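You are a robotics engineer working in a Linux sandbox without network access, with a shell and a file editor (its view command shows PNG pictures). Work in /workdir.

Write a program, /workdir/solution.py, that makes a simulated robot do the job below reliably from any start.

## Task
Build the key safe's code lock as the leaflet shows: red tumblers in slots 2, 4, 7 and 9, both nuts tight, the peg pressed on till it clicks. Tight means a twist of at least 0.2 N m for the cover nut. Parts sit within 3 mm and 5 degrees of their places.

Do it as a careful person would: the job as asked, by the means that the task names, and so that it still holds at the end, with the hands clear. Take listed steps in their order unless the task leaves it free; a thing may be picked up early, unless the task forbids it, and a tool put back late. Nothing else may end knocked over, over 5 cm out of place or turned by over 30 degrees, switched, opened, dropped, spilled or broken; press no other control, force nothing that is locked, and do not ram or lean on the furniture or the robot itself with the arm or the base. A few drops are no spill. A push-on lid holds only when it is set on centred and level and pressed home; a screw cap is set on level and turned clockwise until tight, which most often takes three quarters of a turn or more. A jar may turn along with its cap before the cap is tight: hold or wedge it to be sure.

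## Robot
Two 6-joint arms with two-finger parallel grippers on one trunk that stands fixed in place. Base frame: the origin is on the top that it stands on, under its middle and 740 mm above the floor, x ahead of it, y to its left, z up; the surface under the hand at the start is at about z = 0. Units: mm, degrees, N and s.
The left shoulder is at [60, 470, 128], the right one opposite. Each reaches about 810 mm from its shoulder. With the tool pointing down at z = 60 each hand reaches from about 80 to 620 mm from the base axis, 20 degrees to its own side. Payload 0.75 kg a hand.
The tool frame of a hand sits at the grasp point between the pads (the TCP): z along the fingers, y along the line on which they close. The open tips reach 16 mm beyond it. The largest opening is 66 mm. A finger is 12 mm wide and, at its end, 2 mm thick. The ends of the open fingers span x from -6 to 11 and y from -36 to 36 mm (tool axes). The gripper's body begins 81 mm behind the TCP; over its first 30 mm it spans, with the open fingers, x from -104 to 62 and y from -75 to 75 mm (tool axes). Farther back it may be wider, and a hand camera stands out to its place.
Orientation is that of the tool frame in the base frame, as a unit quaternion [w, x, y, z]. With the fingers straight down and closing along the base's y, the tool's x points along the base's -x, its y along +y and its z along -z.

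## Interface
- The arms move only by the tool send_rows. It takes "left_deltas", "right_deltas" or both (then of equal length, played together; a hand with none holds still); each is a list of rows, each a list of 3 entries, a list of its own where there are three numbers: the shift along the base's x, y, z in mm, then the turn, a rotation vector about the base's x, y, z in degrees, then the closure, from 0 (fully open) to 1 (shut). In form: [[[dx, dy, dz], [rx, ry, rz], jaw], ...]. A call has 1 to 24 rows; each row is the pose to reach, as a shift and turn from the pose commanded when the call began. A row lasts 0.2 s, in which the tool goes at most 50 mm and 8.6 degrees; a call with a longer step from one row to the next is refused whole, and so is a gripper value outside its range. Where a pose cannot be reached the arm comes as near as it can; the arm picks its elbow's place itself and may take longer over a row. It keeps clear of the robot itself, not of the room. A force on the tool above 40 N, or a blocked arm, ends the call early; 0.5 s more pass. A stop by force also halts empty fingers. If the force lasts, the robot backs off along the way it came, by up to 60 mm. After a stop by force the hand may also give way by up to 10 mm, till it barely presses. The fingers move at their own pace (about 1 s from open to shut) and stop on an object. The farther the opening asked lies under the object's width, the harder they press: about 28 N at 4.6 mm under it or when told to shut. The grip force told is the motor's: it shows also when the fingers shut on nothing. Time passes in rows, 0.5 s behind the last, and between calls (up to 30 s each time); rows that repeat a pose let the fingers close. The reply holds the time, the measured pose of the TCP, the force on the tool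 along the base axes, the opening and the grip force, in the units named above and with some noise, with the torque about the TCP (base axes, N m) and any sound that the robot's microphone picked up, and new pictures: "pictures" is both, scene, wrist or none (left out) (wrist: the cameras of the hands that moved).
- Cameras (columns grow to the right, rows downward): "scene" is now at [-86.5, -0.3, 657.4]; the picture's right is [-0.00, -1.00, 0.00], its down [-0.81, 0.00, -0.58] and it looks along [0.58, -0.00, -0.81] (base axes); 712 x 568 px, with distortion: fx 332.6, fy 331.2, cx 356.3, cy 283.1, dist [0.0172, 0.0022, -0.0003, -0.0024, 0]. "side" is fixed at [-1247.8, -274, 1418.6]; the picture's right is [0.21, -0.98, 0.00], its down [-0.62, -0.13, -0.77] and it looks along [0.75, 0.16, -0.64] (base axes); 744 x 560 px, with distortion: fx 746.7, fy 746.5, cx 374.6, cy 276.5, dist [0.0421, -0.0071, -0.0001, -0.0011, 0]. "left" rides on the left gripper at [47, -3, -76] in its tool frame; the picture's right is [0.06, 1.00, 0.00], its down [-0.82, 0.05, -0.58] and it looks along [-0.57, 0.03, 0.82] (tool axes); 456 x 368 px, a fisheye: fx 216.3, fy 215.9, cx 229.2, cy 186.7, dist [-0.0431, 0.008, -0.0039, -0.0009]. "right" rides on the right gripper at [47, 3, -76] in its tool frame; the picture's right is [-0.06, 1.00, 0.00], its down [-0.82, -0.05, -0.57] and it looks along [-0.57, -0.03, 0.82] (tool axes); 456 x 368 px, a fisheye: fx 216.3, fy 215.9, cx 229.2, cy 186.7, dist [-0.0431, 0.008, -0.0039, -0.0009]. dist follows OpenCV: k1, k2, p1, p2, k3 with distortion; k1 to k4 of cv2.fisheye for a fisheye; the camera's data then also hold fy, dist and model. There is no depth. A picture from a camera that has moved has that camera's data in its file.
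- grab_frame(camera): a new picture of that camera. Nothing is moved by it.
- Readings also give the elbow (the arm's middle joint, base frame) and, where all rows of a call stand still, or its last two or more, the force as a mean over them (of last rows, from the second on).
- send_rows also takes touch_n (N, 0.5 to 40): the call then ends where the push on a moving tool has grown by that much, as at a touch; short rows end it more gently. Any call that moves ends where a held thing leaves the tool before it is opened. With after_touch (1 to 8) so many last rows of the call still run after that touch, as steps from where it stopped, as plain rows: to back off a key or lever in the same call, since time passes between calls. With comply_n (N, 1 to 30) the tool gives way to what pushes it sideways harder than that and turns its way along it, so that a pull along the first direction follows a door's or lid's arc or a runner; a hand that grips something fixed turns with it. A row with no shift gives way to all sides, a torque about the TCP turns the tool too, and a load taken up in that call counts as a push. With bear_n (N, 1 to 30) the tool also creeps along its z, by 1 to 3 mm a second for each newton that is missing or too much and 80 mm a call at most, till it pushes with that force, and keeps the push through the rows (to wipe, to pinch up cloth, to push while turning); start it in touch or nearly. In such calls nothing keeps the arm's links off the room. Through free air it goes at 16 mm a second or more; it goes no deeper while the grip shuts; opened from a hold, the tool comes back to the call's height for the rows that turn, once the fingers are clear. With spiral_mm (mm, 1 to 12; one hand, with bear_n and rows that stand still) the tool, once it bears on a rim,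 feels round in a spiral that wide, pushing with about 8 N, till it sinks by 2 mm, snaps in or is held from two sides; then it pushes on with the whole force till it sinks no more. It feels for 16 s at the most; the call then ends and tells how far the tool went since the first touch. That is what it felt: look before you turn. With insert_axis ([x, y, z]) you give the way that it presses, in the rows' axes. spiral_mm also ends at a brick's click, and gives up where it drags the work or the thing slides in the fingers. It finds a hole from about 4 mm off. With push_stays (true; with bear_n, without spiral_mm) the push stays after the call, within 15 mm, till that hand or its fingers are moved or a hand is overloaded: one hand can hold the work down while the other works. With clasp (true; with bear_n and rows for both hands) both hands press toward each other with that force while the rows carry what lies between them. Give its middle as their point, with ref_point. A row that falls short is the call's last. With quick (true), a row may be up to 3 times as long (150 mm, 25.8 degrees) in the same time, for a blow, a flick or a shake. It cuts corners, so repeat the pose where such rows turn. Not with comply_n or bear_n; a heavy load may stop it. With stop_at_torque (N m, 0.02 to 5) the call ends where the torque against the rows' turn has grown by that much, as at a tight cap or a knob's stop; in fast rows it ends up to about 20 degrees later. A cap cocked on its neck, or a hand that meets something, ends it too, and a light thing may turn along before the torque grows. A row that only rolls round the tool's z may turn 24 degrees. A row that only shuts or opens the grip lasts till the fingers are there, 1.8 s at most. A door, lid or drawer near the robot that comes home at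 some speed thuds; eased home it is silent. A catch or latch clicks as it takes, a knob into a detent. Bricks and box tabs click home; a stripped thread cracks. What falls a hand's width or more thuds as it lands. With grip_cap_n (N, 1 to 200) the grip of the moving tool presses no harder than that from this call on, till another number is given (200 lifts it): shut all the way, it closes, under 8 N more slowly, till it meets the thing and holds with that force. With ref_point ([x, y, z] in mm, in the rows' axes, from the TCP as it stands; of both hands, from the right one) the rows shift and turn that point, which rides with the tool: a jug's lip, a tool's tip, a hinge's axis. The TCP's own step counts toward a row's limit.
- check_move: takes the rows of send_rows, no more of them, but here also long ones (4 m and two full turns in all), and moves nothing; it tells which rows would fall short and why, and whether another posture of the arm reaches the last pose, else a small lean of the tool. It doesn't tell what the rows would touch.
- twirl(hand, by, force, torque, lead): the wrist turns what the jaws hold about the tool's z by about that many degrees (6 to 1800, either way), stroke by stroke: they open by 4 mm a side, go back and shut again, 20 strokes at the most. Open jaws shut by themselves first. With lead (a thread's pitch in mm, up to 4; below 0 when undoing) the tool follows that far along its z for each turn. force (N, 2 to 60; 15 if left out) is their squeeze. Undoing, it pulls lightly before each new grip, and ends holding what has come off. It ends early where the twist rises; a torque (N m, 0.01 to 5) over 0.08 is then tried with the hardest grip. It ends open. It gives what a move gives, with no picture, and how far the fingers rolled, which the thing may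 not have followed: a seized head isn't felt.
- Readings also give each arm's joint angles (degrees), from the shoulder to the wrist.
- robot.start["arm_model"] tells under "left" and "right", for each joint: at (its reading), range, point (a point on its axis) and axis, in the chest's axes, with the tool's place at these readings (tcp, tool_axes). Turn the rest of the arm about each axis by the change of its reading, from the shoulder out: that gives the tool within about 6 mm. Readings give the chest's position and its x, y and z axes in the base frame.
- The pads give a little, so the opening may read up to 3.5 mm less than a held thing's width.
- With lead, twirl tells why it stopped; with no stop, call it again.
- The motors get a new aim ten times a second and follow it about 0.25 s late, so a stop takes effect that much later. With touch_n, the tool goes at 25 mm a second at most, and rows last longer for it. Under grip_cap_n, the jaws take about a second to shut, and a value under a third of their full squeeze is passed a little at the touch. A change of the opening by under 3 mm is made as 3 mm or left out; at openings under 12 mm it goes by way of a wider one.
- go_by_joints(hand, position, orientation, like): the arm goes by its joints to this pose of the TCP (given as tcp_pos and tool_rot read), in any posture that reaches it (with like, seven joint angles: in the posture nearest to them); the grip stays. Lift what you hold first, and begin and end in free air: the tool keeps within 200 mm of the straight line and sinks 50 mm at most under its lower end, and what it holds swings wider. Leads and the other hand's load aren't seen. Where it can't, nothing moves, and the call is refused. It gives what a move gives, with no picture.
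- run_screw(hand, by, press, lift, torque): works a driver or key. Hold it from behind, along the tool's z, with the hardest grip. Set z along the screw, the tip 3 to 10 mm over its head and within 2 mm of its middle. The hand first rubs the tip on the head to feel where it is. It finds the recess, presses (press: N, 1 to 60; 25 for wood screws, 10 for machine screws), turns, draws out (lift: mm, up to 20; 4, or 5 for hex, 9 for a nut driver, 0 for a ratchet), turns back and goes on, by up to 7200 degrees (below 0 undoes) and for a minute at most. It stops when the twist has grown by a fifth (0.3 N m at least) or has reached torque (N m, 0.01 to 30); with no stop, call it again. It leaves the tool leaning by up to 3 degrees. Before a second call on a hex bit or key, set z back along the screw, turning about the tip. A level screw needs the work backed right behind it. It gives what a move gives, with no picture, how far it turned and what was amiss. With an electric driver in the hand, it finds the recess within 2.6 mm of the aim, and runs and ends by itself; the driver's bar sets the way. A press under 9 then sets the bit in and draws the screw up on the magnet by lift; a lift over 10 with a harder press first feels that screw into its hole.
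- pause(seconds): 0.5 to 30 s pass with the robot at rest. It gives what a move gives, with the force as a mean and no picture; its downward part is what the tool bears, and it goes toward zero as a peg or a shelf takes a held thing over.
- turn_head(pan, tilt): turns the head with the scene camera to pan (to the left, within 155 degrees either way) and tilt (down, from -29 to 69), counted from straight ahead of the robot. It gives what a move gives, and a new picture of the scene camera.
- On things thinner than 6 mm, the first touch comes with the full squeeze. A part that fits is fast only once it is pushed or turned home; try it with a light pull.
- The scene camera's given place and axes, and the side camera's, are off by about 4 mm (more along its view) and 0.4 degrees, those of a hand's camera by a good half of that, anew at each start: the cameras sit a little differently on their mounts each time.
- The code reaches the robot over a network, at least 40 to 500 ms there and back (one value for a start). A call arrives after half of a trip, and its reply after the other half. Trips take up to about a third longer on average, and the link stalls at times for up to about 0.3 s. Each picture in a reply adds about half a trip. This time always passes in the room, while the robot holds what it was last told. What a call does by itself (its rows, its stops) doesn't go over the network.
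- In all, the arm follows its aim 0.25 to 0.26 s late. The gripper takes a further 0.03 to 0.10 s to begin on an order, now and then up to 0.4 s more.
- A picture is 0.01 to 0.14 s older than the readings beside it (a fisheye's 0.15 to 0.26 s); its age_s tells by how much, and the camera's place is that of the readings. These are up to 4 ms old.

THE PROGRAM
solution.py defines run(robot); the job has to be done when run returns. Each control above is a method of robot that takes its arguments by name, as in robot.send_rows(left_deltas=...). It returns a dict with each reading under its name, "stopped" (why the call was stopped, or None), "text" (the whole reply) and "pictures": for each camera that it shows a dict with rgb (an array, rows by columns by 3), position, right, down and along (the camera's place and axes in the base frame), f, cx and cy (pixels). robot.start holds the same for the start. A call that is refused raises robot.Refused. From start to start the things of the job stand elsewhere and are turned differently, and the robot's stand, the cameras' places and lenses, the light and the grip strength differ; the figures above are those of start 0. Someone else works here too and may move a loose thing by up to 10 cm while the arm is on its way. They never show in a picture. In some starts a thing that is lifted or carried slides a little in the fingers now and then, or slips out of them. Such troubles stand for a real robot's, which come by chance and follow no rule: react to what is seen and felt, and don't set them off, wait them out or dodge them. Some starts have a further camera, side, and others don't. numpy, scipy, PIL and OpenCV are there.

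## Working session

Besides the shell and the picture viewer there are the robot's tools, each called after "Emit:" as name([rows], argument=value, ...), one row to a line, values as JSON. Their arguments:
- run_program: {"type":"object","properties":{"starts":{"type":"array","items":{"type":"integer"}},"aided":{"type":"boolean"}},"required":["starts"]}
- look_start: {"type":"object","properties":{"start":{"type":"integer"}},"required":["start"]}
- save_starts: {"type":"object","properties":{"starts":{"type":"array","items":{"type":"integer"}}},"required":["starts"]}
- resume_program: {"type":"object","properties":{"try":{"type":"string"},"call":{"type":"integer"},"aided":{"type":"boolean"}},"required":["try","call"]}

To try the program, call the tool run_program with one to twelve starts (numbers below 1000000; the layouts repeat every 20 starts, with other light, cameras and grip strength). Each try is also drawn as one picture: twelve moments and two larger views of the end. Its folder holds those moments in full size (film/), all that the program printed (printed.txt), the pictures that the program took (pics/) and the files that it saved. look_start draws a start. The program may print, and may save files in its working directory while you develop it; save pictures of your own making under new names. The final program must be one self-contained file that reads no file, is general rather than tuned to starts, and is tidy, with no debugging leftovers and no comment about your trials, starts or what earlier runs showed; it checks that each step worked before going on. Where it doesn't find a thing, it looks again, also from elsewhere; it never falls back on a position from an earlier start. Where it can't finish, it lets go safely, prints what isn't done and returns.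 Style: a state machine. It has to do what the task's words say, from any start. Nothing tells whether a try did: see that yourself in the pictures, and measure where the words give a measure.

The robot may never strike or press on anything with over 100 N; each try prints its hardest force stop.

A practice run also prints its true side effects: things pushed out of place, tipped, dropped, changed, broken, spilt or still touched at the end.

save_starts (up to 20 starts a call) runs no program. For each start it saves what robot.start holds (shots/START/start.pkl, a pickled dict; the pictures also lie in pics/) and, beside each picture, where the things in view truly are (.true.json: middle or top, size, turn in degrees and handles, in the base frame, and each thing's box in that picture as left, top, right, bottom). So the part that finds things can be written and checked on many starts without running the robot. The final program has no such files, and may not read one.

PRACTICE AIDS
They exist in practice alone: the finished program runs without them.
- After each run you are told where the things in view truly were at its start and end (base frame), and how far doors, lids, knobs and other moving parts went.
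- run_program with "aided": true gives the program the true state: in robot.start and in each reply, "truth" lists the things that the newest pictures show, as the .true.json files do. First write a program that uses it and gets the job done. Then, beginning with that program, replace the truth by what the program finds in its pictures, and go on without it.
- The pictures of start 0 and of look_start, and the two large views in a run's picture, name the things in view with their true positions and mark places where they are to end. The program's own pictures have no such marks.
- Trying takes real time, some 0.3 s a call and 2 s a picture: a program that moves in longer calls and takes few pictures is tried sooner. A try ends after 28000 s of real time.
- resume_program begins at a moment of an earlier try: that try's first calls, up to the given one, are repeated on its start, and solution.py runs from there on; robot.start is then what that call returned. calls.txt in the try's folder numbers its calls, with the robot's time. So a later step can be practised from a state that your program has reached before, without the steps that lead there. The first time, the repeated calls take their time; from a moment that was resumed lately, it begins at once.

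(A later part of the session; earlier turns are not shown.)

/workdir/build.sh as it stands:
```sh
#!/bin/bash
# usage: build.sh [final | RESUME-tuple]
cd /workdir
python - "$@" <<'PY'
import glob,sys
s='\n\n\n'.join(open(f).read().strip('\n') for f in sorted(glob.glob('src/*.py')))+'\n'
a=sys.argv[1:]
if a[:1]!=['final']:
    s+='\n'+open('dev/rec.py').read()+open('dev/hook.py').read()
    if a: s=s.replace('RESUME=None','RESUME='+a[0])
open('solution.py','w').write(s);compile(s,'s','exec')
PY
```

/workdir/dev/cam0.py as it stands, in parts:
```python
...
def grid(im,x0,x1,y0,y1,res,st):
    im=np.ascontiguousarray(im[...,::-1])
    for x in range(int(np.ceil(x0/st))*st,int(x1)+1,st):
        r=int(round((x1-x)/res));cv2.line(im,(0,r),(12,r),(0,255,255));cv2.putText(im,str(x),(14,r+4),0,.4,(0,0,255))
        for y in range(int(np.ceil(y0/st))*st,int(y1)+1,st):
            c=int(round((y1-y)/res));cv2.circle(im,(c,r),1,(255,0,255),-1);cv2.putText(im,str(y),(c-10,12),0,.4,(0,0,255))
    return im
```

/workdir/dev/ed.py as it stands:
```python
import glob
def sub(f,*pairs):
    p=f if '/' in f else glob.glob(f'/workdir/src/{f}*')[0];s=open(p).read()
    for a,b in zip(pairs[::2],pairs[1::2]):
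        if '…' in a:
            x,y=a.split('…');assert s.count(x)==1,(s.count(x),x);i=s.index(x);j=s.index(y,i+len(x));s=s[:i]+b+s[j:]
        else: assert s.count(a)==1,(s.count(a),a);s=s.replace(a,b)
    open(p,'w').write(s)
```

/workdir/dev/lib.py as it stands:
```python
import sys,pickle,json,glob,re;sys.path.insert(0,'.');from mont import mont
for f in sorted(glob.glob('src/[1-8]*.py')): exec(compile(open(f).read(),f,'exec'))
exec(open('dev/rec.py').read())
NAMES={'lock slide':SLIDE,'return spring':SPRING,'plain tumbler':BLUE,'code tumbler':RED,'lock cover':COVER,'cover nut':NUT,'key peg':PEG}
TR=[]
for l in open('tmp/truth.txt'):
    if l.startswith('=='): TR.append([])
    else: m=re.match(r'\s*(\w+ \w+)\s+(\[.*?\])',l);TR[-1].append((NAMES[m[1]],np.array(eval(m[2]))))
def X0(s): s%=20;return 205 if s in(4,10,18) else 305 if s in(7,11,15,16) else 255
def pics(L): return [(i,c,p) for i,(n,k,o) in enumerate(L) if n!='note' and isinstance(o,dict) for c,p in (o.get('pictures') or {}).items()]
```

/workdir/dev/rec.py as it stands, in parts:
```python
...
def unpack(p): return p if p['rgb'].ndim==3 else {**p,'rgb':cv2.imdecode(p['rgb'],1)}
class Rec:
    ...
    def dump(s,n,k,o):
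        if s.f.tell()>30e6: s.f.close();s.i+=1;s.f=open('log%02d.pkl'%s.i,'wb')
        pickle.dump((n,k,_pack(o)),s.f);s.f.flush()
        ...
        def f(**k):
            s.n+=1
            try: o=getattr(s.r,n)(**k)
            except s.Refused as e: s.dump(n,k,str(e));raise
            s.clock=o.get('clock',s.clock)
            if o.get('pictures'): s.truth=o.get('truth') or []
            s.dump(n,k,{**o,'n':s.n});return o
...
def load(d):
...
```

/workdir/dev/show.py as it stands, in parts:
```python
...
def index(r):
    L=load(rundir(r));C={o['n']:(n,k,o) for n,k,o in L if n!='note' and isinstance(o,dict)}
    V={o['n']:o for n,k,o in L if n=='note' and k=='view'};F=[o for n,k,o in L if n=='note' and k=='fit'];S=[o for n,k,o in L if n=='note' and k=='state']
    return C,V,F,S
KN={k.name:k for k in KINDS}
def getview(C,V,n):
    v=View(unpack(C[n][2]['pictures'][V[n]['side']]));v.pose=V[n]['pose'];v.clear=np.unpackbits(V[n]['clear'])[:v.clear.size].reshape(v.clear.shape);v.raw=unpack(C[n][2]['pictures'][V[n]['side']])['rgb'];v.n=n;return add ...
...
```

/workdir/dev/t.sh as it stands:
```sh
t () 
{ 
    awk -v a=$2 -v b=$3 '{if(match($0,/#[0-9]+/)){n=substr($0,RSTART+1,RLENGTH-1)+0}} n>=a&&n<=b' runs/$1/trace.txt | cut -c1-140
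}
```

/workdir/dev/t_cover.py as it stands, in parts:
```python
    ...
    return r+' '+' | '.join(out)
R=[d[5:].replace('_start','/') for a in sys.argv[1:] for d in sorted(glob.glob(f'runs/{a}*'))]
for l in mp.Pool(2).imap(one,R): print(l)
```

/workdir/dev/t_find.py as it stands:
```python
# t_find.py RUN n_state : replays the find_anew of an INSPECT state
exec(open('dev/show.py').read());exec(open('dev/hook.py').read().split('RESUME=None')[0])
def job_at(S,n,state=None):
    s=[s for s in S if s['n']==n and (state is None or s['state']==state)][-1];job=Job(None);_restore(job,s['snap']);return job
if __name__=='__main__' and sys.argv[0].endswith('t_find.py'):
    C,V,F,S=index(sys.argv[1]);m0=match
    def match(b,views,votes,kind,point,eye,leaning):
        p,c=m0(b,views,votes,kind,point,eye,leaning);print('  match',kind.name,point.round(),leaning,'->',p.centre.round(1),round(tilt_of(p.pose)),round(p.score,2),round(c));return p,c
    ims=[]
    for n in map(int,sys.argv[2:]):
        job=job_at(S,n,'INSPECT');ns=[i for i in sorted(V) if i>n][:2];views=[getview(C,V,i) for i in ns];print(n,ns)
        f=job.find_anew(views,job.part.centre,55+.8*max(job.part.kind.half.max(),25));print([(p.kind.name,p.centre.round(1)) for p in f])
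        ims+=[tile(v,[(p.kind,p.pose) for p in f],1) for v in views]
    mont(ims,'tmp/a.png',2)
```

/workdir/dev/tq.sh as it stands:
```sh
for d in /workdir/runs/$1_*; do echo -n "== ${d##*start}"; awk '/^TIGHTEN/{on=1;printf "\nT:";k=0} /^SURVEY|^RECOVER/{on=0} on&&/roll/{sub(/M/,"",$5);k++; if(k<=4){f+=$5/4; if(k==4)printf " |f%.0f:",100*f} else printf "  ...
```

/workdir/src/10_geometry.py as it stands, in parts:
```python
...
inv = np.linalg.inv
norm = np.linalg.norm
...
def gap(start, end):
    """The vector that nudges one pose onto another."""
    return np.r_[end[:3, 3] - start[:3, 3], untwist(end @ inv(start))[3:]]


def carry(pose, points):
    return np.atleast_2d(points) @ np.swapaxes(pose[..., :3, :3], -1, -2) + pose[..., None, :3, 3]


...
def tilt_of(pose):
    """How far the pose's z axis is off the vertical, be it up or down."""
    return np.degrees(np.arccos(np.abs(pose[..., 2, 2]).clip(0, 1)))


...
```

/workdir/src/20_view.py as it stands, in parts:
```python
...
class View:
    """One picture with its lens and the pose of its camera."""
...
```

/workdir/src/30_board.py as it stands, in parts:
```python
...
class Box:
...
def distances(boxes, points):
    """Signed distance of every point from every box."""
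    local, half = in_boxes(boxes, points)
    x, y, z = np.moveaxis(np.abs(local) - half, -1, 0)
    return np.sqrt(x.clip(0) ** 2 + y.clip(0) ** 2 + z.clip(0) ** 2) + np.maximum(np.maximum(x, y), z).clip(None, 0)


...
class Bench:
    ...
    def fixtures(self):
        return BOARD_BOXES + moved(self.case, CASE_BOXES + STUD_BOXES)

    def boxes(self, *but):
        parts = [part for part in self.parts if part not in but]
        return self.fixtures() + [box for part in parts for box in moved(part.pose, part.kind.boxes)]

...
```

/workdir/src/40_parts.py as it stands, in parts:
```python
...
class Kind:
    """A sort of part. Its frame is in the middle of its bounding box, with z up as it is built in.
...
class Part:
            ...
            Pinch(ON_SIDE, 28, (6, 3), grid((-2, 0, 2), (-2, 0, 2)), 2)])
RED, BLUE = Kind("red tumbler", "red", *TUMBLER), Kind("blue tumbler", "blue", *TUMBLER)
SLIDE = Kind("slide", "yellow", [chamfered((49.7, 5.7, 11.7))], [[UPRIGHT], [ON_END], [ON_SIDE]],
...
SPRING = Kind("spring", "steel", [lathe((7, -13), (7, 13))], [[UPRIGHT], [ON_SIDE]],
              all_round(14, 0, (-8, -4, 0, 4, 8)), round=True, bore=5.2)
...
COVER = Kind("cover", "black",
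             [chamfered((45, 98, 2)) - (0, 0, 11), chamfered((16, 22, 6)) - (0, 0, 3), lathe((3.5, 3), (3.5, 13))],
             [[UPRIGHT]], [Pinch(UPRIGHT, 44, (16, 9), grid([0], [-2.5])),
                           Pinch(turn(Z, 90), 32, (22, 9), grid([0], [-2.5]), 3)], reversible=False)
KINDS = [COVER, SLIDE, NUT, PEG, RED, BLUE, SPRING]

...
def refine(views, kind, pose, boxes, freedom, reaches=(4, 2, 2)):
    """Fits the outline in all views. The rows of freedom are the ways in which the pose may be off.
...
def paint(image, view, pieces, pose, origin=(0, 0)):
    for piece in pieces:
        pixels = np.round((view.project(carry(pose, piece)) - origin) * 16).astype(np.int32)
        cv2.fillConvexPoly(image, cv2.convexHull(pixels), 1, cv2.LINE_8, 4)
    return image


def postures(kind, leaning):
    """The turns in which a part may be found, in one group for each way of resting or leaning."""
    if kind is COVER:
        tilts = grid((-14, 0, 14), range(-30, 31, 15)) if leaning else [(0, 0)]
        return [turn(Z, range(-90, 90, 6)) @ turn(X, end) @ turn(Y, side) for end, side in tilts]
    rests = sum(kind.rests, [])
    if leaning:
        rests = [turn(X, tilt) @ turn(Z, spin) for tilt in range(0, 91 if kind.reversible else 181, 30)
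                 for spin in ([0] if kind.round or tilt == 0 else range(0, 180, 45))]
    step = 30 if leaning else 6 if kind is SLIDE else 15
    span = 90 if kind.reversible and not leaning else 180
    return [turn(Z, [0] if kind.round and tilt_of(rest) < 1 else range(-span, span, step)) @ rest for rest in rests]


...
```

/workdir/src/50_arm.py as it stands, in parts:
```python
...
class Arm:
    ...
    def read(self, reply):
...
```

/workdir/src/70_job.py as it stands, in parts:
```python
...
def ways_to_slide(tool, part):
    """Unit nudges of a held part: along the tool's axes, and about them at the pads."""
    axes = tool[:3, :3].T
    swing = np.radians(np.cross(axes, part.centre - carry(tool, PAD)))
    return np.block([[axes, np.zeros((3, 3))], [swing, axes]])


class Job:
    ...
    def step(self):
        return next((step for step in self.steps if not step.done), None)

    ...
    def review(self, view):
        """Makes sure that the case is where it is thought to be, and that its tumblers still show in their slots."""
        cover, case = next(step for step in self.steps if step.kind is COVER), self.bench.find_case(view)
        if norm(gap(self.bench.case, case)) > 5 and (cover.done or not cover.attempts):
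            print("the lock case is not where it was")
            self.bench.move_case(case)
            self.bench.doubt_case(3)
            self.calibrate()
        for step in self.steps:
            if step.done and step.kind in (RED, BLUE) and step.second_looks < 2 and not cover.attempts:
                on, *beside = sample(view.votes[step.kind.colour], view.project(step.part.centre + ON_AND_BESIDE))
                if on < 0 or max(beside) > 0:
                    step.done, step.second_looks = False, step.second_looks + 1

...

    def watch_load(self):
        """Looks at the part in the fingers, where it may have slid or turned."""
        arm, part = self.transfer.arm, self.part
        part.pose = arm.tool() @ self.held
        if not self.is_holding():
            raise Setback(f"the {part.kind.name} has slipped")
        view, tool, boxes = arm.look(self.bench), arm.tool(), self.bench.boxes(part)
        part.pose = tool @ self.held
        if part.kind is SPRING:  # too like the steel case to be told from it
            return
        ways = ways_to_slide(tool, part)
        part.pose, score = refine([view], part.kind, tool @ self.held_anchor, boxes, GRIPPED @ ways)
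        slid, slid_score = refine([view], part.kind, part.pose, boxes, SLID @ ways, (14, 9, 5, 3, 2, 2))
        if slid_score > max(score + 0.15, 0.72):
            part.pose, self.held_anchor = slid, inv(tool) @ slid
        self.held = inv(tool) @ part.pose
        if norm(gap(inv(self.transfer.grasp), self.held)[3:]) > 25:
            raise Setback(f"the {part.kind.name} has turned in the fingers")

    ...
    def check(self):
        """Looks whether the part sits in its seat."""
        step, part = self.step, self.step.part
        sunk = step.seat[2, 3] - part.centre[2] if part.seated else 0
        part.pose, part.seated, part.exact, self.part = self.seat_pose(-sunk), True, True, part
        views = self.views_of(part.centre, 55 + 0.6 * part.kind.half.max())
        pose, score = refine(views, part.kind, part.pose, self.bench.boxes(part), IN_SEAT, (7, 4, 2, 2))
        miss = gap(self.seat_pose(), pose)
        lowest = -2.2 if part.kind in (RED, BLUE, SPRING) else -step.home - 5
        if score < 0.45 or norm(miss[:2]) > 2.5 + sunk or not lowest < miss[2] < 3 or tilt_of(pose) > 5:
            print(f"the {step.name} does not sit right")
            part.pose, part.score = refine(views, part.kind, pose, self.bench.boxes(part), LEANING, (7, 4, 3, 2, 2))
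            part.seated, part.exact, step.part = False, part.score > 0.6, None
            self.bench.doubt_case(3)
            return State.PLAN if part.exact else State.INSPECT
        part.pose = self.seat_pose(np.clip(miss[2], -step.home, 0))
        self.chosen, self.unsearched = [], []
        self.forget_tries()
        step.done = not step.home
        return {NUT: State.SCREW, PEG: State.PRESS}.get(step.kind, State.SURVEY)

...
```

View /workdir/tmp/a.png

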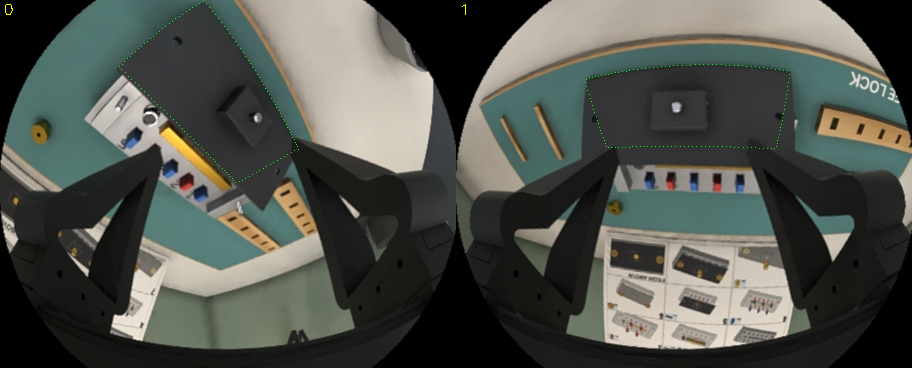

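```bash
cd /workdir && python - <<'EOF'
exec(open('dev/ed.py').read())
sub('40','''        if leaning:
            score -= 0.1 * max(afloat - 2, sunk - 2.5, 0)
''','''        if leaning:
            score -= 0.1 * max(afloat - 2, sunk - 2.5, 0)
        if kind is COVER and close:  # unlike the small parts, it cannot stick in the case
            score -= 0.1 * max(-distances(bench.fixtures(), carry(pose, COVER_UNDERSIDE)).min() - 4, 0)
''','grid((-14, 0, 14), range(-30, 31, 15))','grid((-14, 0, 14), range(-60, 61, 15))',
'''KINDS = [COVER''','''COVER_UNDERSIDE = grid((-45, 0, 45), (-60, 0, 60), [-13])
KINDS = [COVER''')
EOF
time python dev/t_find.py 055/116 419; grep -n "REL.*cover" -A7 runs/055_start1{08,14,15,17}/trace.txt | grep "INSPECT\|found" | cut -c1-150
```

```text
419 [420, 421]
  match cover [-47 -31 47] False -> [-45.5 -7.6 25.4] 1 -0.16 9121
  match cover [-47 -31 47] True -> [-62.8 -6.7 49.8] 41 0.86 7569
[('cover', array([-62.8, -6.7, 49.8]))]
runs/055_start108/trace.txt-375-INSPECT #423 t778 [cover] cover [28.5 -96.7 31]
runs/055_start108/trace.txt-376-  found #425 cover [-12.1 -108.2 84.1] t5 s0.33 err[-3.1 -35.2 1.1] tt12
runs/055_start108/trace.txt-377-  found #427 cover [-14.2 -96.6 77.4] t6 s0.41 err[-5.2 -23.6 -5.6] tt12
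runs/055_start114/trace.txt-395-INSPECT #433 t970 [cover] cover [-33.3 -132 31]
runs/055_start114/trace.txt-396-  found #435 cover [-37.9 -142 50.9] t15 s0.75 err[0.1 0 -2.1] tt15
runs/055_start114/trace.txt-397-  found #435 peg [48.8 -195.2 20.9] t86 s0.95 err[-0.2 -0.2 -0.1] tt94
runs/055_start115/trace.txt-378-INSPECT #421 t785 [cover] cover [-3.5 -55.2 78]
runs/055_start115/trace.txt-379-  found #423 cover [-2.2 -49.7 77.7] t10 s0.76 err[-0.2 -0.7 -1.3] tt10
runs/055_start117/trace.txt-487-INSPECT #545 t1214 [cover] cover [-67.7 -40.6 31]
runs/055_start117/trace.txt-488-  found #547 cover [-77 -48.9 44.9] t31 s0.87 err[0 0.1 -1.1] tt31
real	0m25.975s
user	0m24.738s
sys	0m1.049s
```

View /workdir/tmp/a.png

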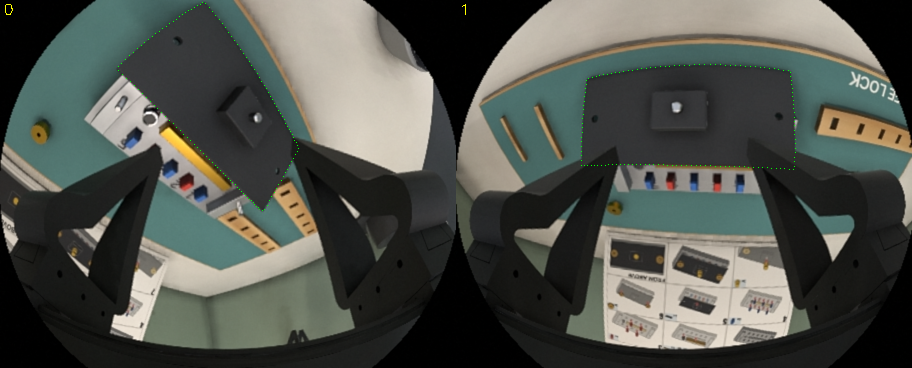

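```bash
cd /workdir && (python dev/t_find.py 055/114 433; python dev/t_find.py 055/115 421) > tmp/o1.txt & cd /workdir; python dev/t_find.py 055/117 545;  python dev/t_find.py 055/108 423; wait; cat tmp/o1.txt; . dev/t.sh; t 055_start108 325 380 | grep -v "^  load" | head -40
```

```text
545 [546, 547]
  match cover [-59 -59 22] False -> [-64.9 -88.2 39.2] 7 -0.2 12705
  match cover [-59 -59 22] True -> [-77 -49 44.9] 31 0.87 12740
[('cover', array([-77, -49, 44.9]))]
423 [424, 425]
  match cover [6 -99 22] False -> [-12.1 -108.2 84.1] 5 0.33 11421
  match cover [6 -99 22] True -> [-6.6 -60.1 77.1] 14 0.39 10476
[('cover', array([-12.1, -108.2, 84.1]))]
433 [434, 435]
  match cover [-29 -131 22] False -> [-28.4 -172.9 42.5] 15 0.48 11626
  match cover [-29 -131 22] True -> [-37.9 -142 50.9] 15 0.75 11707
  match nut [50 -195 22] False -> [46.7 -195.3 25.2] 90 0.64 173
  match peg [50 -195 22] False -> [48.8 -195.2 20.9] 86 0.95 191
[('cover', array([-37.9, -142, 50.9])), ('peg', array([48.8, -195.2, 20.9]))]
421 [422, 423]
  match cover [1 -70 47] False -> [-2.2 -49.7 77.7] 10 0.76 12802
[('cover', array([-2.2, -49.7, 77.7]))]
CHOOSE #325 t628 [tumbler 0] 
INSPECT #325 t628 [tumbler 0] blue tumbler [103.3 371.6 7]
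  found #327 blue tumbler [102.3 371.4 6.9] t90 s0.98 err[0.3 0.4 -0.1] tt90
PLAN #327 t634 [tumbler 0] 
PICK #327 t634 [tumbler 0] left w8 o22 c3.3 tilt 50/40 seat pad[-3 0 -7]
  follow_part #328 d[0.5 0.1 0.3 -0.9 -0.1 -0.2] s0.92 err[0.8 0.5 0.2] tt90
  reg #329 NONE
  follow_part #329 d[0 0.4 -0.2 0.4 0 0.2] s0.84 err[0.8 0.9 0] tt90
  reg #331 NONE
  follow_part #331 d[-0.1 1.4 -0.4 0.4 0 0.8] s0.82 err[0.7 2.3 -0.4] tt90
SEAT #333 t646 [tumbler 0] 
  lower - [0.4 -0.1 13.1] F[-0.6, -4.9, 11.4]
  lower - [-0.7 -0.4 13] F[-1.5, 5.1, 7.4]
  lower - [0.1 -0.3 13.2] F[-1.8, -2.8, 9.0]
  lower - [-0.8 -0.2 13.5] F[-1.5, -6.6, 9.8]
  lower - [-0.8 -0.2 13.5] F[-0.5, -3.4, 9.5]
  lower - [0.8 -2 14.8] F[-1.7, -5.2, 8.1]
  lower - [-0.8 0.6 13.4] F[-1.5, -3.6, 8.9]
  lower - [-0.1 -0.2 12.8] F[0.1, 4.5, 6.2]
  lower + [2.6 0.8 8.8] F[2.5, -1.8, 3.2]
  lower - [2.9 0 5.7] F[-0.2, -0.8, 7.7]
  reg #367 NONE
  lower + [-1.8 2.2 6.8] F[2.4, -8.6, -4.6]
  lower - [-1.7 2.1 6.5] F[-1.9, 1.7, 9.2]
  reg #372 NONE
  lower - [-1.9 1.8 11.2] F[-4.2, 3.5, 12.9]
  reg #376 NONE
  lower - [-0.8 1.1 14.6] F[-2.2, -3.6, 9.5]
!! seat: the tumbler 0 does not go in
RECOVER #378 t693 [tumbler 0] 
SET_DOWN #380 t695 [tumbler 0] 
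```

```bash
cd /workdir && . dev/t.sh; t 055_start108 335 345 | grep load; t 055_start108 423 460 | grep -v "^  load" | head -30; echo;  t 055_start115 33 62 | cut -c1-120| head -30
```

```text
  load #335 h[1.8 0 0.4 0.1 10.9 -0.4] s0.71/0.91 o6.8 seat[1.4 -0.9 37.5] err[1.5 0 0.5] tt1
  load #336 h[1.2 -0.1 0.4 0.1 10.7 -0.5] s0.98/0.99 o6.8 seat[1.6 -1.1 25.1] err[1.7 -0.2 0.1] tt11
  load #337 h[1.2 -0.1 0.4 0.1 10.7 -0.5] s0.99/0.99 o6.8 seat[0.6 0 18.2] err[1.6 -0.2 0.2] tt11
  load #340 h[1.2 -0.1 0.4 0.1 10.7 -0.5] s0.99/1.00 o6.8 seat[-0.1 0.7 15.9] err[1 -0.4 -0.1] tt10
  load #343 h[1.2 -0.1 0.4 0.1 10.5 -0.5] s0.98/1.00 o6.8 seat[-1.4 0.7 14.5] err[1.7 -0.5 0.5] tt11
CHOOSE #423 t778 [cover] 
INSPECT #423 t778 [cover] cover [28.5 -96.7 31]
  found #425 cover [-12.1 -108.2 84.1] t5 s0.33 err[-3.1 -35.2 1.1] tt12
  found #427 cover [-14.2 -96.6 77.4] t6 s0.41 err[-5.2 -23.6 -5.6] tt12
SURVEY #427 t806 [cover] 
CHOOSE #429 t825 [cover] 
INSPECT #429 t825 [cover] cover [-33.1 -77.1 78]
  found #431 cover [-9.3 -72.8 82.7] t12 s0.80 err[-0.3 0.2 -0.3] tt12
PLAN #431 t831 [cover] 
PICK #431 t831 [cover] left w44 o58 c0.5 tilt 12/0 seat pad[0 0 -2.5]
  follow_part #433 d[0.2 -0.1 -0.2 -0.1 0 -0.2] s0.86 err[-0.2 0.1 -0.5] tt12
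  follow_part #434 d[0 0.1 -0.2 0 0.2 0] s0.84 err[-0.1 0.2 -0.7] tt12
SEAT #436 t846 [cover] 
  lower + [-0.5 0.3 14.5] F[-0.1, -1.4, 0.2]
  lower + [0.5 -0.6 -0.1] F[1.3, -1.3, 0.8]
CHECK #448 t857 [cover] 
  check #450 d[0.4 -0.3 -1.8 0 -0.7 0] s0.90 err[-1 0.4 -1.8] tt0
SURVEY #450 t862 [left nut] 
CHOOSE #452 t865 [left nut] 
INSPECT #452 t865 [left nut] nut [52.8 -288.2 18.5]
  found #454 nut [52.6 -288.2 18] t0 s0.92 err[-0.4 -0.2 -1] tt0
  found #454 peg [93.5 -329.8 20.7] t86 s0.93 err[-0.5 0.2 -0.3] tt94
PLAN #454 t871 [left nut] 
PICK #454 t871 [left nut] right w26 o40 c0.4 tilt 10/10 seat pad[0 0 4]
  follow_part #455 d[0.2 0.1 -0.4 -0.2 0.2 -3.9] s0.91 err[-0.2 -0.1 -1.4] tt0
  follow_part #456 d[0.7 -0.1 -0.3 -0.2 0.3 -0.7] s0.95 err[0.5 -0.1 -1.8] tt0
SEAT #458 t878 [left nut] 

  reg #34 NONE
  follow_part #34 d[-1.1 0.4 -0.2 -0.3 0.3 -1.2] s0.65 err[-0.5 0.6 -0.6] tt0
  reg #36 NONE
  follow_part #36 d[1.1 -0.3 0 0.5 -0.9 -0.2] s0.68 err[0.6 0.3 -0.6] tt0
  reg #38 NONE
  follow_part #38 d[0.6 -0.2 -0.2 0.7 -0.8 -0.6] s0.71 err[1.2 0.1 -0.8] tt0
  reg #40 NONE
  load #40 h[0 0 1.8 0 -0.3 0] s0.68/0.71 o12.6 seat[177 170.1 16.5] err[1.1 -0.7 -0.5] tt1
SEAT #40 t84 [spring] 
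  load #41 h[0 0 1.8 0 -0.3 0] s0.68/0.71 o12.6 seat[-1.8 -2 38.9] err[0.2 -0.8 -1.1] tt1
  load #42 h[0 0 1.8 0 -0.3 0] s0.68/0.71 o12.6 seat[0.8 -0.2 21.2] err[-0.4 -0.9 -0.8] tt1
  load #43 h[0 0 1.8 0 -0.3 0] s0.68/0.71 o12.6 seat[0.3 0.6 16.7] err[0 0.1 -1.3] tt2
  lower - [0.1 0.1 13.1] F[2.8, -4.1, 8.3]
  load #45 h[0 0 1.8 0 -0.3 0] s0.68/0.71 o12.6 seat[-2.8 0.9 15.2] err[0 -0.7 -1.8] tt2
  lower - [-2.6 0.3 12.3] F[-5.1, 8.6, 3.1]
  load #48 h[0 0 1.8 0 -0.3 0] s0.68/0.71 o12.6 seat[-1.3 1.1 16.7] err[0.5 -0.6 -1.3] tt2
  lower - [1 -1.7 12.2] F[1.3, -3.0, 4.6]
  load #51 h[0 0 1.8 0 -0.3 0] s0.68/0.71 o12.6 seat[-0.9 1.9 17.7] err[-0.1 -0.8 -1.3] tt2
  lower - [1.1 -0.8 11.7] F[0.0, 0.2, 3.1]
  load #54 h[0 0 1.8 0 -0.3 0] s0.68/0.71 o12.6 seat[-1.2 0.8 15.7] err[-0.4 -0.8 -1.3] tt2
  lower - [-1 -1 12.2] F[4.1, -8.9, 9.6]
  load #57 h[0 0 1.8 0 -0.3 0] s0.68/0.71 o12.6 seat[0.4 0.4 18.9] err[0.2 -0.2 -2.1] tt4
  lower - [1 -0.8 11.5] F[-0.5, -1.2, 4.3]
  load #60 h[0 0 1.8 0 -0.3 0] s0.68/0.71 o12.6 seat[-0.1 1.8 30.4] err[-0.3 -0.8 -2.6] tt4
!! seat: the spring does not go in
RECOVER #60 t107 [spring] 
SET_DOWN #62 t109 [spring] 
```

```bash
cd /workdir && cat > dev/t_slid.py <<'EOF'
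# all accepted 'slid' fits: alternatives against the truth
exec(open('dev/t_find.py').read())
import multiprocessing as mp;cv2.setNumThreads(1)
def one(r):
    C,V,F,S=index(r);W=[f for f in F if f['who']=='watch_load'];out=[];x0=np.array([X0(int(r.split('/')[1])),0,0])
    for a,b in zip(W[::2],W[1::2]):
        if not b['score']>max(a['score']+.15,.72): continue
        n=a['views'][0];kind=KN[a['kind']];T=[t for t in C[n][2].get('truth') or [] if NAMES.get(t['name']) is kind]
        if not T: continue
        t=min(T,key=lambda t:norm(t['centre']-x0-a['pose'][:3,3]));s=[s for s in S if s['n']<n][-1];job=job_at(S,s['n']);job.bench.case=V[n]['case']
        v=getview(C,V,n);del v.raw
        out.append(dict(r=r,n=n,kind=kind.name,view=vars(v),raw=unpack(C[n][2]['pictures'][V[n]['side']])['rgb'],tool=V[n]['tool'],a=a,b=b,true=(np.array(t['centre'])-x0,t['tilt']),boxes=[(x.pose,x.half) for x in job.bench.boxes(job.part)]))
        for k in('votes','edges'): out[-1]['view'][k]={c:x for c,x in out[-1]['view'][k].items() if c in(kind.colour,'bore')}
    return out
R=[d[5:].replace('_start','/') for a in sys.argv[1:] for d in sorted(glob.glob(f'runs/{a}*'))]
E=sum(mp.Pool(2).map(one,R),[]);pickle.dump(E,open('tmp/slid.pkl','wb'));print(len(R),len(E))
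EOF
python dev/t_slid.py 046 049 050 055; cat > tmp/sl2.py <<'EOF'
exec(open('dev/t_find.py').read())
E=pickle.load(open('tmp/slid.pkl','rb'))
for e in E:
    v=View.__new__(View);vars(v).update(e['view']);k=KN[e['kind']];a,b=e['a'],e['b'];bx=[Box(*x) for x in e['boxes']]
    ways=ways_to_slide(e['tool'],Part(k,a['guess']))
    p,s=refine([v],k,a['guess'],bx,np.diag([3,1,3,0.7,1,1])@ways,(14,9,5,3,2,2))
    tt=min(e['true'][1],180-e['true'][1]);h=lambda p:gap(inv(e['tool'])@a['guess'],inv(e['tool'])@p)
    if abs(h(b['pose'])[4])>4: print(e['r'],e['n'],k.name[:5],f"tt{tt:.0f} guess t{tilt_of(a['guess']):.0f} | grip s{a['score']:.2f} | slid t{tilt_of(b['pose']):.0f} s{b['score']:.2f} {h(b['pose'])[[0,1,2,4]].round(1)} | shifted s{s:.2f} {h(p)[[0,1,2,4]].round(1)}")
EOF
python tmp/sl2.py
```

```text
39 45
049/94 316 blue  tt0 guess t1 | grip s0.64 | slid t6 s0.84 [0.4 0.3 -1.6 5.8] | shifted s0.74 [1.8 0.5 -4.8 0.9]
049/97 187 red t tt1 guess t0 | grip s0.72 | slid t5 s0.91 [1.6 -0.3 -0.9 5.4] | shifted s0.86 [3 -0.3 -4.4 1.1]
049/97 305 blue  tt4 guess t3 | grip s0.62 | slid t2 s0.90 [1.2 0.2 -0.6 5.1] | shifted s0.51 [0.2 0.3 -0.4 -0.2]
049/99 27 slide tt3 guess t7 | grip s0.82 | slid t1 s0.99 [-2 0 -1.8 -8.1] | shifted s0.93 [-2 0 -3.8 -5.2]
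050/102 61 nut tt2 guess t2 | grip s0.77 | slid t7 s0.93 [0 0 -2.6 -4.8] | shifted s0.86 [0 -0.1 -2.2 -1.8]
050/102 62 nut tt5 guess t0 | grip s0.71 | slid t12 s0.94 [-0.9 -0.1 4.7 11.9] | shifted s0.69 [0.1 0.1 0.2 0.7]
050/103 178 red t tt1 guess t1 | grip s0.77 | slid t13 s0.95 [2.2 -0.1 1.4 12.6] | shifted s0.76 [0.1 -0.1 0.3 -0.1]
050/103 197 red t tt28 guess t2 | grip s0.71 | slid t31 s0.98 [-5.6 -0.1 0.3 -29] | shifted s0.85 [-1.5 -0.1 4 -0.1]
050/103 623 cover tt22 guess t18 | grip s0.58 | slid t23 s0.87 [-2.1 0 -4.2 4.7] | shifted s0.87 [-2.1 0.2 -4.3 4.5]
050/110 129 red t tt1 guess t1 | grip s0.73 | slid t4 s0.92 [-0.4 -0.1 -1.6 4.3] | shifted s0.98 [1.3 -0.1 -4.8 0.6]
050/111 54 slide tt1 guess t17 | grip s0.64 | slid t4 s0.90 [4.3 0.3 -4.2 20.2] | shifted s0.57 [-1.7 1.4 -9.7 1.1]
055/108 335 blue  tt1 guess t0 | grip s0.71 | slid t11 s0.91 [1.2 0 1.8 10.6] | shifted s0.71 [0 0 -0.4 -0.4]
055/113 385 blue  tt67 guess t30 | grip s0.66 | slid t50 s0.93 [1.2 0.1 -0.5 22.3] | shifted s0.63 [0 0.3 -1.4 0.1]
055/116 258 blue  tt4 guess t3 | grip s0.56 | slid t6 s0.93 [1.1 -0.3 -0.2 8.9] | shifted s0.53 [1.1 -0.3 -2.2 0.5]
055/116 261 blue  tt9 guess t0 | grip s0.39 | slid t10 s0.93 [-0.9 0.1 -0.8 -9.6] | shifted s0.39 [0.5 0 -0.5 0]
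055/116 334 blue  tt4 guess t0 | grip s0.76 | slid t9 s0.92 [-0.4 0 -0.9 -9.2] | shifted s0.81 [1.9 0 -2.1 0]
055/117 336 blue  tt5 guess t4 | grip s0.61 | slid t2 s0.77 [0.8 0 0.1 6.1] | shifted s0.61 [0.6 0.1 -1.1 0.1]
055/118 307 blue  tt1 guess t0 | grip s0.75 | slid t4 s0.92 [-0.3 0.2 -1.5 4.3] | shifted s0.75 [0.1 0.3 -1.2 0]
055/119 128 red t tt1 guess t0 | grip s0.66 | slid t4 s0.83 [0.9 -0.6 -0.4 4.1] | shifted s0.77 [2.1 -0.9 -3 0.8]
```

```bash
cd /workdir && python dev/show.py 055/108 333 335 336 050/103 178 049/94 316 049/97 187 z=4 c=3
```

```text
(no output)
```

View /workdir/tmp/a.png

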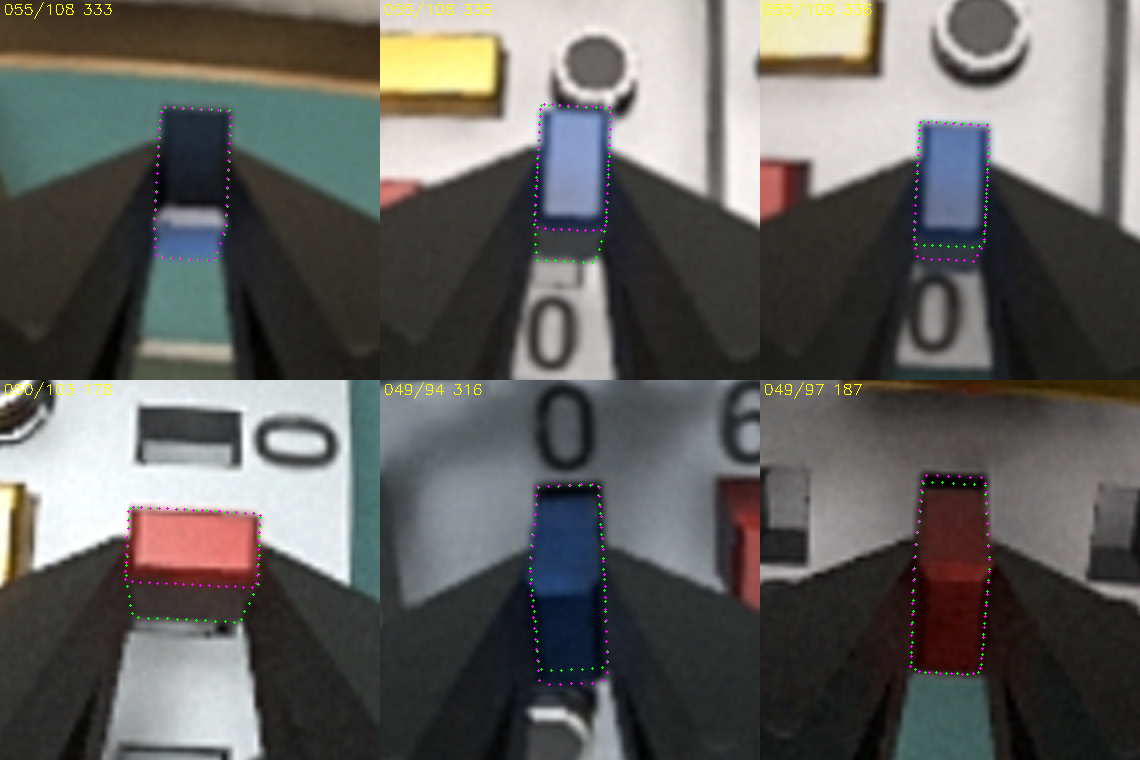

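```bash
cd /workdir && python dev/t_slid.py 03 04 050 055 2>&1 | tail -3; cat > tmp/sl2.py <<'EOF'
exec(open('dev/t_find.py').read())
E=pickle.load(open('tmp/slid.pkl','rb'))
for e in E:
    v=View.__new__(View);vars(v).update(e['view']);k=KN[e['kind']];a,b=e['a'],e['b']
    A,B=(paint(np.zeros_like(v.clear),v,k.pieces,x['pose'])*v.clear for x in(a,b))
    tt=min(e['true'][1],180-e['true'][1]);h=lambda p:gap(inv(e['tool'])@a['guess'],inv(e['tool'])@p)
    err=lambda x:norm(x['pose'][:3,3]-e['true'][0])
    if abs(h(b['pose'])[4])>4 and k in(RED,BLUE): print(e['r'],e['n'],k.name[:4],f"tt{tt:.0f} grip t{tilt_of(a['pose']):.0f} s{a['score']:.2f} e{err(a):.1f} | slid t{tilt_of(b['pose']):.0f} s{b['score']:.2f} e{err(b):.1f} {h(b['pose'])[4]:.0f} | area {B.sum()/A.sum():.2f} new {(B>A).sum()/A.sum():.2f}")
EOF
python tmp/sl2.py
```

```text
94 45
049/94 316 blue tt0 grip t1 s0.64 e2.3 | slid t6 s0.84 e2.4 6 | area 1.07 new 0.08
049/97 187 red  tt1 grip t3 s0.72 e1.4 | slid t5 s0.91 e1.9 5 | area 1.08 new 0.08
049/97 305 blue tt4 grip t4 s0.62 e1.6 | slid t2 s0.90 e1.0 5 | area 1.18 new 0.19
050/103 178 red  tt1 grip t1 s0.77 e1.0 | slid t13 s0.95 e2.7 13 | area 0.70 new 0.00
050/103 197 red  tt28 grip t2 s0.71 e5.7 | slid t31 s0.98 e5.1 -29 | area 1.81 new 0.84
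050/110 129 red  tt1 grip t1 s0.73 e1.0 | slid t4 s0.92 e1.0 4 | area 1.11 new 0.11
055/108 335 blue tt1 grip t1 s0.71 e1.3 | slid t11 s0.91 e1.5 11 | area 0.82 new 0.01
055/113 385 blue tt67 grip t31 s0.66 e1.7 | slid t50 s0.93 e1.7 22 | area 1.29 new 0.29
055/116 258 blue tt4 grip t1 s0.56 e1.1 | slid t6 s0.93 e1.7 9 | area 1.19 new 0.19
055/116 261 blue tt9 grip t0 s0.39 e1.8 | slid t10 s0.93 e1.2 -10 | area 0.78 new 0.00
055/116 334 blue tt4 grip t1 s0.76 e0.6 | slid t9 s0.92 e1.5 -9 | area 1.04 new 0.04
055/117 336 blue tt5 grip t3 s0.61 e0.7 | slid t2 s0.77 e1.3 6 | area 1.14 new 0.14
055/118 307 blue tt1 grip t1 s0.75 e0.6 | slid t4 s0.92 e1.7 4 | area 1.10 new 0.10
055/119 128 red  tt1 grip t3 s0.66 e1.2 | slid t4 s0.83 e1.4 4 | area 1.04 new 0.04
```

```bash
cd /workdir && sed -i "s/if abs(h(b\['pose'\])\[4\])>4 and k in(RED,BLUE)/if abs(h(b['pose'])[4])<=4/; s/{h(b\['pose'\])\[4\]:.0f}/{h(b['pose'])[[0,1,2,4]].round(1)}/" tmp/sl2.py && python tmp/sl2.py
```

```text
049/88 242 blue tt1 grip t1 s0.76 e0.6 | slid t4 s0.99 e1.1 [-0.2 0.1 -0.6 3] | area 1.05 new 0.05
049/90 248 blue tt0 grip t0 s0.66 e0.8 | slid t3 s0.99 e1.1 [-0.2 0.2 -0.6 2.5] | area 1.05 new 0.05
049/93 250 blue tt2 grip t2 s0.51 e0.7 | slid t3 s0.73 e0.8 [-0.6 0 -0.1 -2.6] | area 0.99 new 0.00
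049/94 143 red  tt2 grip t1 s0.72 e0.7 | slid t3 s0.92 e1.8 [1 0.1 -1.7 -1.7] | area 0.98 new 0.00
049/95 57 red  tt0 grip t2 s0.67 e0.8 | slid t3 s0.87 e2.7 [1.8 -0.5 -1.8 2] | area 1.05 new 0.05
049/96 239 blue tt0 grip t1 s0.58 e1.3 | slid t1 s0.96 e1.3 [-1 0 -0.1 -0.4] | area 1.01 new 0.02
049/96 241 blue tt1 grip t2 s0.76 e1.0 | slid t2 s0.98 e1.0 [-0.2 0 -0.1 -1.5] | area 1.00 new 0.00
049/97 320 blue tt4 grip t1 s0.70 e1.6 | slid t1 s0.88 e1.7 [-0.2 -0.6 -0.2 -2.6] | area 0.99 new 0.01
049/99 104 red  tt1 grip t2 s0.77 e0.8 | slid t4 s0.93 e0.5 [-0.6 -0.2 0.2 2.6] | area 1.03 new 0.03
050/101 151 red  tt0 grip t0 s0.79 e1.1 | slid t2 s0.98 e1.1 [-0.2 0.1 0.1 1.6] | area 0.99 new 0.00
050/101 152 red  tt2 grip t0 s0.77 e0.5 | slid t1 s0.99 e0.6 [-0.2 0 0 -1.1] | area 1.00 new 0.01
050/101 367 blue tt1 grip t1 s0.71 e0.9 | slid t0 s0.97 e0.6 [-0.7 0.2 -1.3 0.4] | area 1.03 new 0.03
050/101 434 nut tt0 grip t2 s0.12 e2.6 | slid t1 s0.95 e1.1 [-2 0 -2.4 0] | area 1.03 new 0.07
050/103 663 nut tt88 grip t89 s0.71 e1.6 | slid t86 s0.90 e2.1 [-0.2 -0.2 2.9 3.3] | area 0.96 new 0.01
050/105 338 blue tt1 grip t1 s0.81 e1.4 | slid t1 s0.98 e0.4 [-0.9 -0.2 1 -0.2] | area 0.98 new 0.00
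050/111 180 red  tt2 grip t4 s0.76 e7.6 | slid t2 s0.98 e4.6 [1.3 -0.6 3.2 -2.6] | area 0.92 new 0.02
050/111 190 red  tt1 grip t1 s0.07 e3.0 | slid t1 s0.99 e1.2 [-1.9 0.1 -1.2 0] | area 1.02 new 0.14
055/112 329 blue tt1 grip t0 s0.74 e0.1 | slid t3 s0.99 e0.7 [-0.4 -0.2 -0.6 2.8] | area 1.06 new 0.06
055/113 145 red  tt0 grip t2 s0.79 e4.5 | slid t1 s0.98 e2.4 [0.6 -0.2 2.3 -1.7] | area 0.94 new 0.00
055/113 154 red  tt1 grip t1 s0.68 e3.2 | slid t3 s0.87 e3.6 [0.3 0.2 -0.6 -1] | area 0.98 new 0.00
055/114 263 blue tt1 grip t1 s0.50 e0.8 | slid t5 s0.81 e1.7 [1.1 -0.5 -1.2 4] | area 1.13 new 0.13
055/115 199 red  tt1 grip t0 s0.74 e0.9 | slid t5 s0.96 e0.9 [-0.6 0 0.2 -1.5] | area 1.11 new 0.11
055/116 333 blue tt1 grip t4 s0.71 e0.5 | slid t5 s0.89 e0.5 [-0.1 0 -0.1 -1.8] | area 1.00 new 0.00
055/118 311 blue tt5 grip t0 s0.61 e1.1 | slid t3 s0.86 e0.3 [0.1 0 1 -3.1] | area 0.94 new 0.00
055/118 424 nut tt89 grip t90 s0.27 e2.3 | slid t88 s0.86 e4.6 [0.6 -0.4 6.8 2] | area 0.92 new 0.05
055/119 85 red  tt2 grip t2 s0.76 e6.1 | slid t2 s0.99 e4.2 [1.4 0 2.3 -1.9] | area 0.91 new 0.00
```

```bash
cd /workdir && python - <<'EOF'
exec(open('dev/ed.py').read())
sub('70','''        if slid_score > max(score + 0.15, 0.72):
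''','''        doubtful = part.kind in TUMBLERS and norm(gap(part.pose, slid)[3:]) > 4  # a glossy face can feign a turn
        if slid_score > max(score + (0.24 if doubtful else 0.15), 0.72):
''','step.kind in (RED, BLUE) and step.second_looks','step.kind in TUMBLERS and step.second_looks','part.kind in (RED, BLUE, SPRING)','part.kind in (*TUMBLERS, SPRING)')
sub('40','RED, BLUE = Kind(','TUMBLERS = RED, BLUE = Kind(')
EOF
bash dev/tq.sh 055 | cut -c1-200; . dev/t.sh; t 055_start109 480 575 | grep -v "load\|follow_nut" | cut -c1-60 | tr '\n' ';' | sed 's/  roll//g; s/True//g' | cut -c1-2600
```

```text
== 108
T: |f8: 23 14 38 36 45
T: |f10: 39 40 50
== 109
T: |f10: 15 11 13 14 16 21 |f12: 12 11 9 9 12 15 |f12: 11 15 11 11 13 11 |f12: 15 13 17 22 21 27
T: |f10: 16 33 43 51
T: |f13: 41 50
== 112
T: |f10: 12 32 33 45 47
T: |f11: 36 50 50
== 113
T: |f10: 15 30 35 41 36 36 |f9: 36 20 20 20 29 39 |f11: 35 38 31 32 20 22 |f9: 31 20 26 19 29 39
T: |f10: 39 43 32 28 25 22 |f9: 25 26 25 42 45
== 114
T: |f10: 41 43 37 25 31 43 |f11: 47 56
T: |f12: 45 36 39 28 22 42 |f12: 40 60
== 115
T: |f9: 21 20 32 37 40 46
T: |f11: 32 41 47
== 116
== 117
T: |f8: 15 28 34 45 38
T: |f8: 18 19 31 41 34 30 |f10: 39 30 26 24 19 37 |f10: 34 42 38 32 27 27 |f11: 35 29 26 15 18 28
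== 118
T: |f10: 28 27 25 23 20 33 |f10: 38 40 52
T: |f7: 32 40 45
== 119
T: |f9: 42 47
T: |f12: 34 36 52 49
  push 2 tip[-0.4 79.2 61.8] F[-2.0, 4.4, 1.4] ; 150.0  q149.3 M0.14 o24.1;  push 2 tip[-0.1 78.9 61.6] F[-0.6, 2.4, 2.0] ; 150.0 False q-85.8 M-0.13 o24.1;TIGHTEN #495 t1114 [left nut] ; -55.9314658551379  q-56.4 M0.08 o36.0; -51.9314658551379  q-52.6 M0.11 o36.0; -47.9314658551379  q-48.5 M0.11 o36.0; -43.9314658551379  q-44.7 M0.11 o36.0; -39.9314658551379  q-40.3 M0.15 o24.5; -35.9314658551379  q-36.3 M0.11 o24.5; -31.9314658551379  q-32.4 M0.13 o24.5; -27.9314658551379  q-28.1 M0.14 o24.5; -23.9314658551379  q-24.5 M0.16 o24.5; -19.9314658551379  q-20.5 M0.21 o24.5; -95.63128379018039  q-96.1 M0.13 o35.7; -91.63128379018039  q-92.2 M0.14 o35.7; -87.63128379018039  q-88.1 M0.1 o35.7; -83.63128379018039  q-84.2 M0.13 o35.7; -79.63128379018039  q-80.1 M0.12 o24.1; -75.63128379018039  q-76.1 M0.11 o24.1; -71.63128379018039  q-72.1 M0.09 o24.1; -67.63128379018039  q-68.2 M0.09 o24.1; -63.63128379018039  q-64.2 M0.12 o24.1; -59.63128379018039  q-60.1 M0.15 o24.1; -15.754517217500098  q-16.2 M0.09 o36.4; -11.754517217500098  q-12.3 M0.13 o36.4; -7.754517217500098  q-8.3 M0.15 o36.4; -3.754517217500098  q-4.2 M0.12 o36.4; 0.24548278249990219  q-0.4 M0.11 o24.1; 4.245482782499902  q3.6 M0.15 o24.1; 8.245482782499902  q7.7 M0.11 o24.1; 12.245482782499902  q12.0 M0.11 o24.1; 16.245482782499902  q16.1 M0.13 o24.1; 20.245482782499902  q19.8 M0.11 o24.1; 23.830543348191746  q23.3 M0.1 o36.4; 27.830543348191746  q27.3 M0.11 o36.4; 31.830543348191746  q31.4 M0.11 o36.4; 35.830543348191746  q35.1 M0.14 o36.4; 39.830543348191746  q39.4 M0.15 o24.8; 43.830543348191746  q43.3 M0.13 o24.8; 47.830543348191746  q47.5 M0.17 o24.8; 51.830543348191746  q51.4 M0.22 o24.8; 55.830543348191746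  q55.0 M0.21 o24.8; 59.830543348191746  q59.2 M0.27 o24.8;!! tighten: the nut is not tight yet;RECOVER #559 t1200 [left nut] ;SURVEY #561 t1206 [left nut] ;CHOOSE #562 t1206 [left nut] ;CHECK #562 t1206 [left nut] ;  check #564 d[0.1 0.3 -0.2 -0.1 -0.4 -0.3] s0.86 err[0.1 0.;SCREW #564 t1215 [left nut] ;  push 2 tip[0 79.7 59.4] F[1.1, -1.5, 4.3] ; 150.0 False q-127.1 M-0.28 o24.1;TIGHTEN #572 t1230 [left nut] ; -55.49633783725838  q-55.8 M0.09 o36.0; -51.49633783725838  q-52.1 M0.13 o36.0; -47.49633783725838  q-48.1 M0.14 o36.0; -43.49633783725838  q-44.0 M0.02 o36.0; -39.49633783725838  q-39.9 M0.16 o24.1; -35.49633783725838  q-36.1 M0.33 o24.1; -31.49633783725838  q-32.7 M0.43 o24.1; -27.49633783725838  q-28.7 M0.51 o24.1;
```

```bash
cd /workdir && echo 'more>=2 or t>3800' > dev/stop.txt && ./build.sh "[('055_start116',415)]" && cat dev/fault.txt
```

```text
{}
```

Emit:
resume_program(try="055_start116", call=415, aided=true)

```text
start 116: the program ran to its end; ended at 1103 s after 111 calls; force stops 0; side effects: none; picture: runs/056_start116/film.png
truly, at the start (base frame, mm): lock slide middle [474.0, -32.0, 24.0], turned 171.0 degrees; return spring middle [489.0, 203.0, 25.0], turned 67.0 degrees; plain tumbler middle [312.0, 182.0, 26.0], turned 39.0 degrees; code tumbler middle [388.0, 266.0, 26.0], turned 162.0 degrees; plain tumbler middle [174.0, 307.0, 14.0], turned -77.0 degrees; code tumbler middle [171.0, 123.0, 14.0], turned 124.0 degrees; plain tumbler middle [321.0, 263.0, 26.0], turned 101.0 degrees; plain tumbler middle [176.0, 348.0, 14.0], turned -10.0 degrees; code tumbler middle [438.0, 267.0, 26.0], turned 13.0 degrees; plain tumbler middle [164.0, 41.0, 4.0], turned 169.0 degrees; code tumbler middle [285.0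, 261.0, 26.0], turned 2.0 degrees; plain tumbler middle [466.0, 255.0, 26.0], turned 1.0 degrees; lock cover middle [275.0, -235.0, 33.0], turned -90.0 degrees; cover nut middle [428.0, -136.0, 19.0], turned -84.0 degrees; cover nut middle [476.0, -227.0, 19.0], turned -19.0 degrees; key peg middle [418.0, -267.0, 21.0], turned 90.0 degrees
truly, at the end (base frame, mm): lock slide middle [304.0, 11.0, 36.0], turned 90.0 degrees; return spring middle [305.0, -55.0, 37.0], turned 41.0 degrees; plain tumbler middle [333.0, 50.0, 38.0], turned 90.0 degrees; code tumbler middle [277.0, 25.0, 38.0], turned -90.0 degrees; plain tumbler middle [276.0, 50.0, 38.0], turned -89.0 degrees; code tumbler middle [333.0, 26.0, 38.0], turned -90.0 degrees; plain tumbler middle [333.0, 1.0, 38.0], turned -90.0 degrees; plain tumbler middle [277.0, -50.0, 38.0], turned -90.0 degrees; code tumbler middle [277.0, -25.0, 38.0], turned 90.0 degrees; plain tumbler middle [277.0, 0.0, 38.0], turned 90.0 degrees; code tumbler middle [333.0, -25.0, 38.0], turned 90.0 degrees; plain tumbler middle [333.0, -50.0, 38.0], turned -90.0 degrees; lock cover middle [305.0, 0.0, 67.0], turned -90.0 degrees; cover nut middle [305.0, 83.0, 64.0], turned -71.0 degrees; cover nut middle [476.0, -227.0, 19.0], turned -19.0 degrees; key peg middle [416.0, -267.0, 21.0], turned 160.0 degrees
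done 14 calls 526 attempts [5, 4, 2, 2, 2, 2, 2, 5, 2, 4, 3, 8, 6, 2, 0, 0]
```

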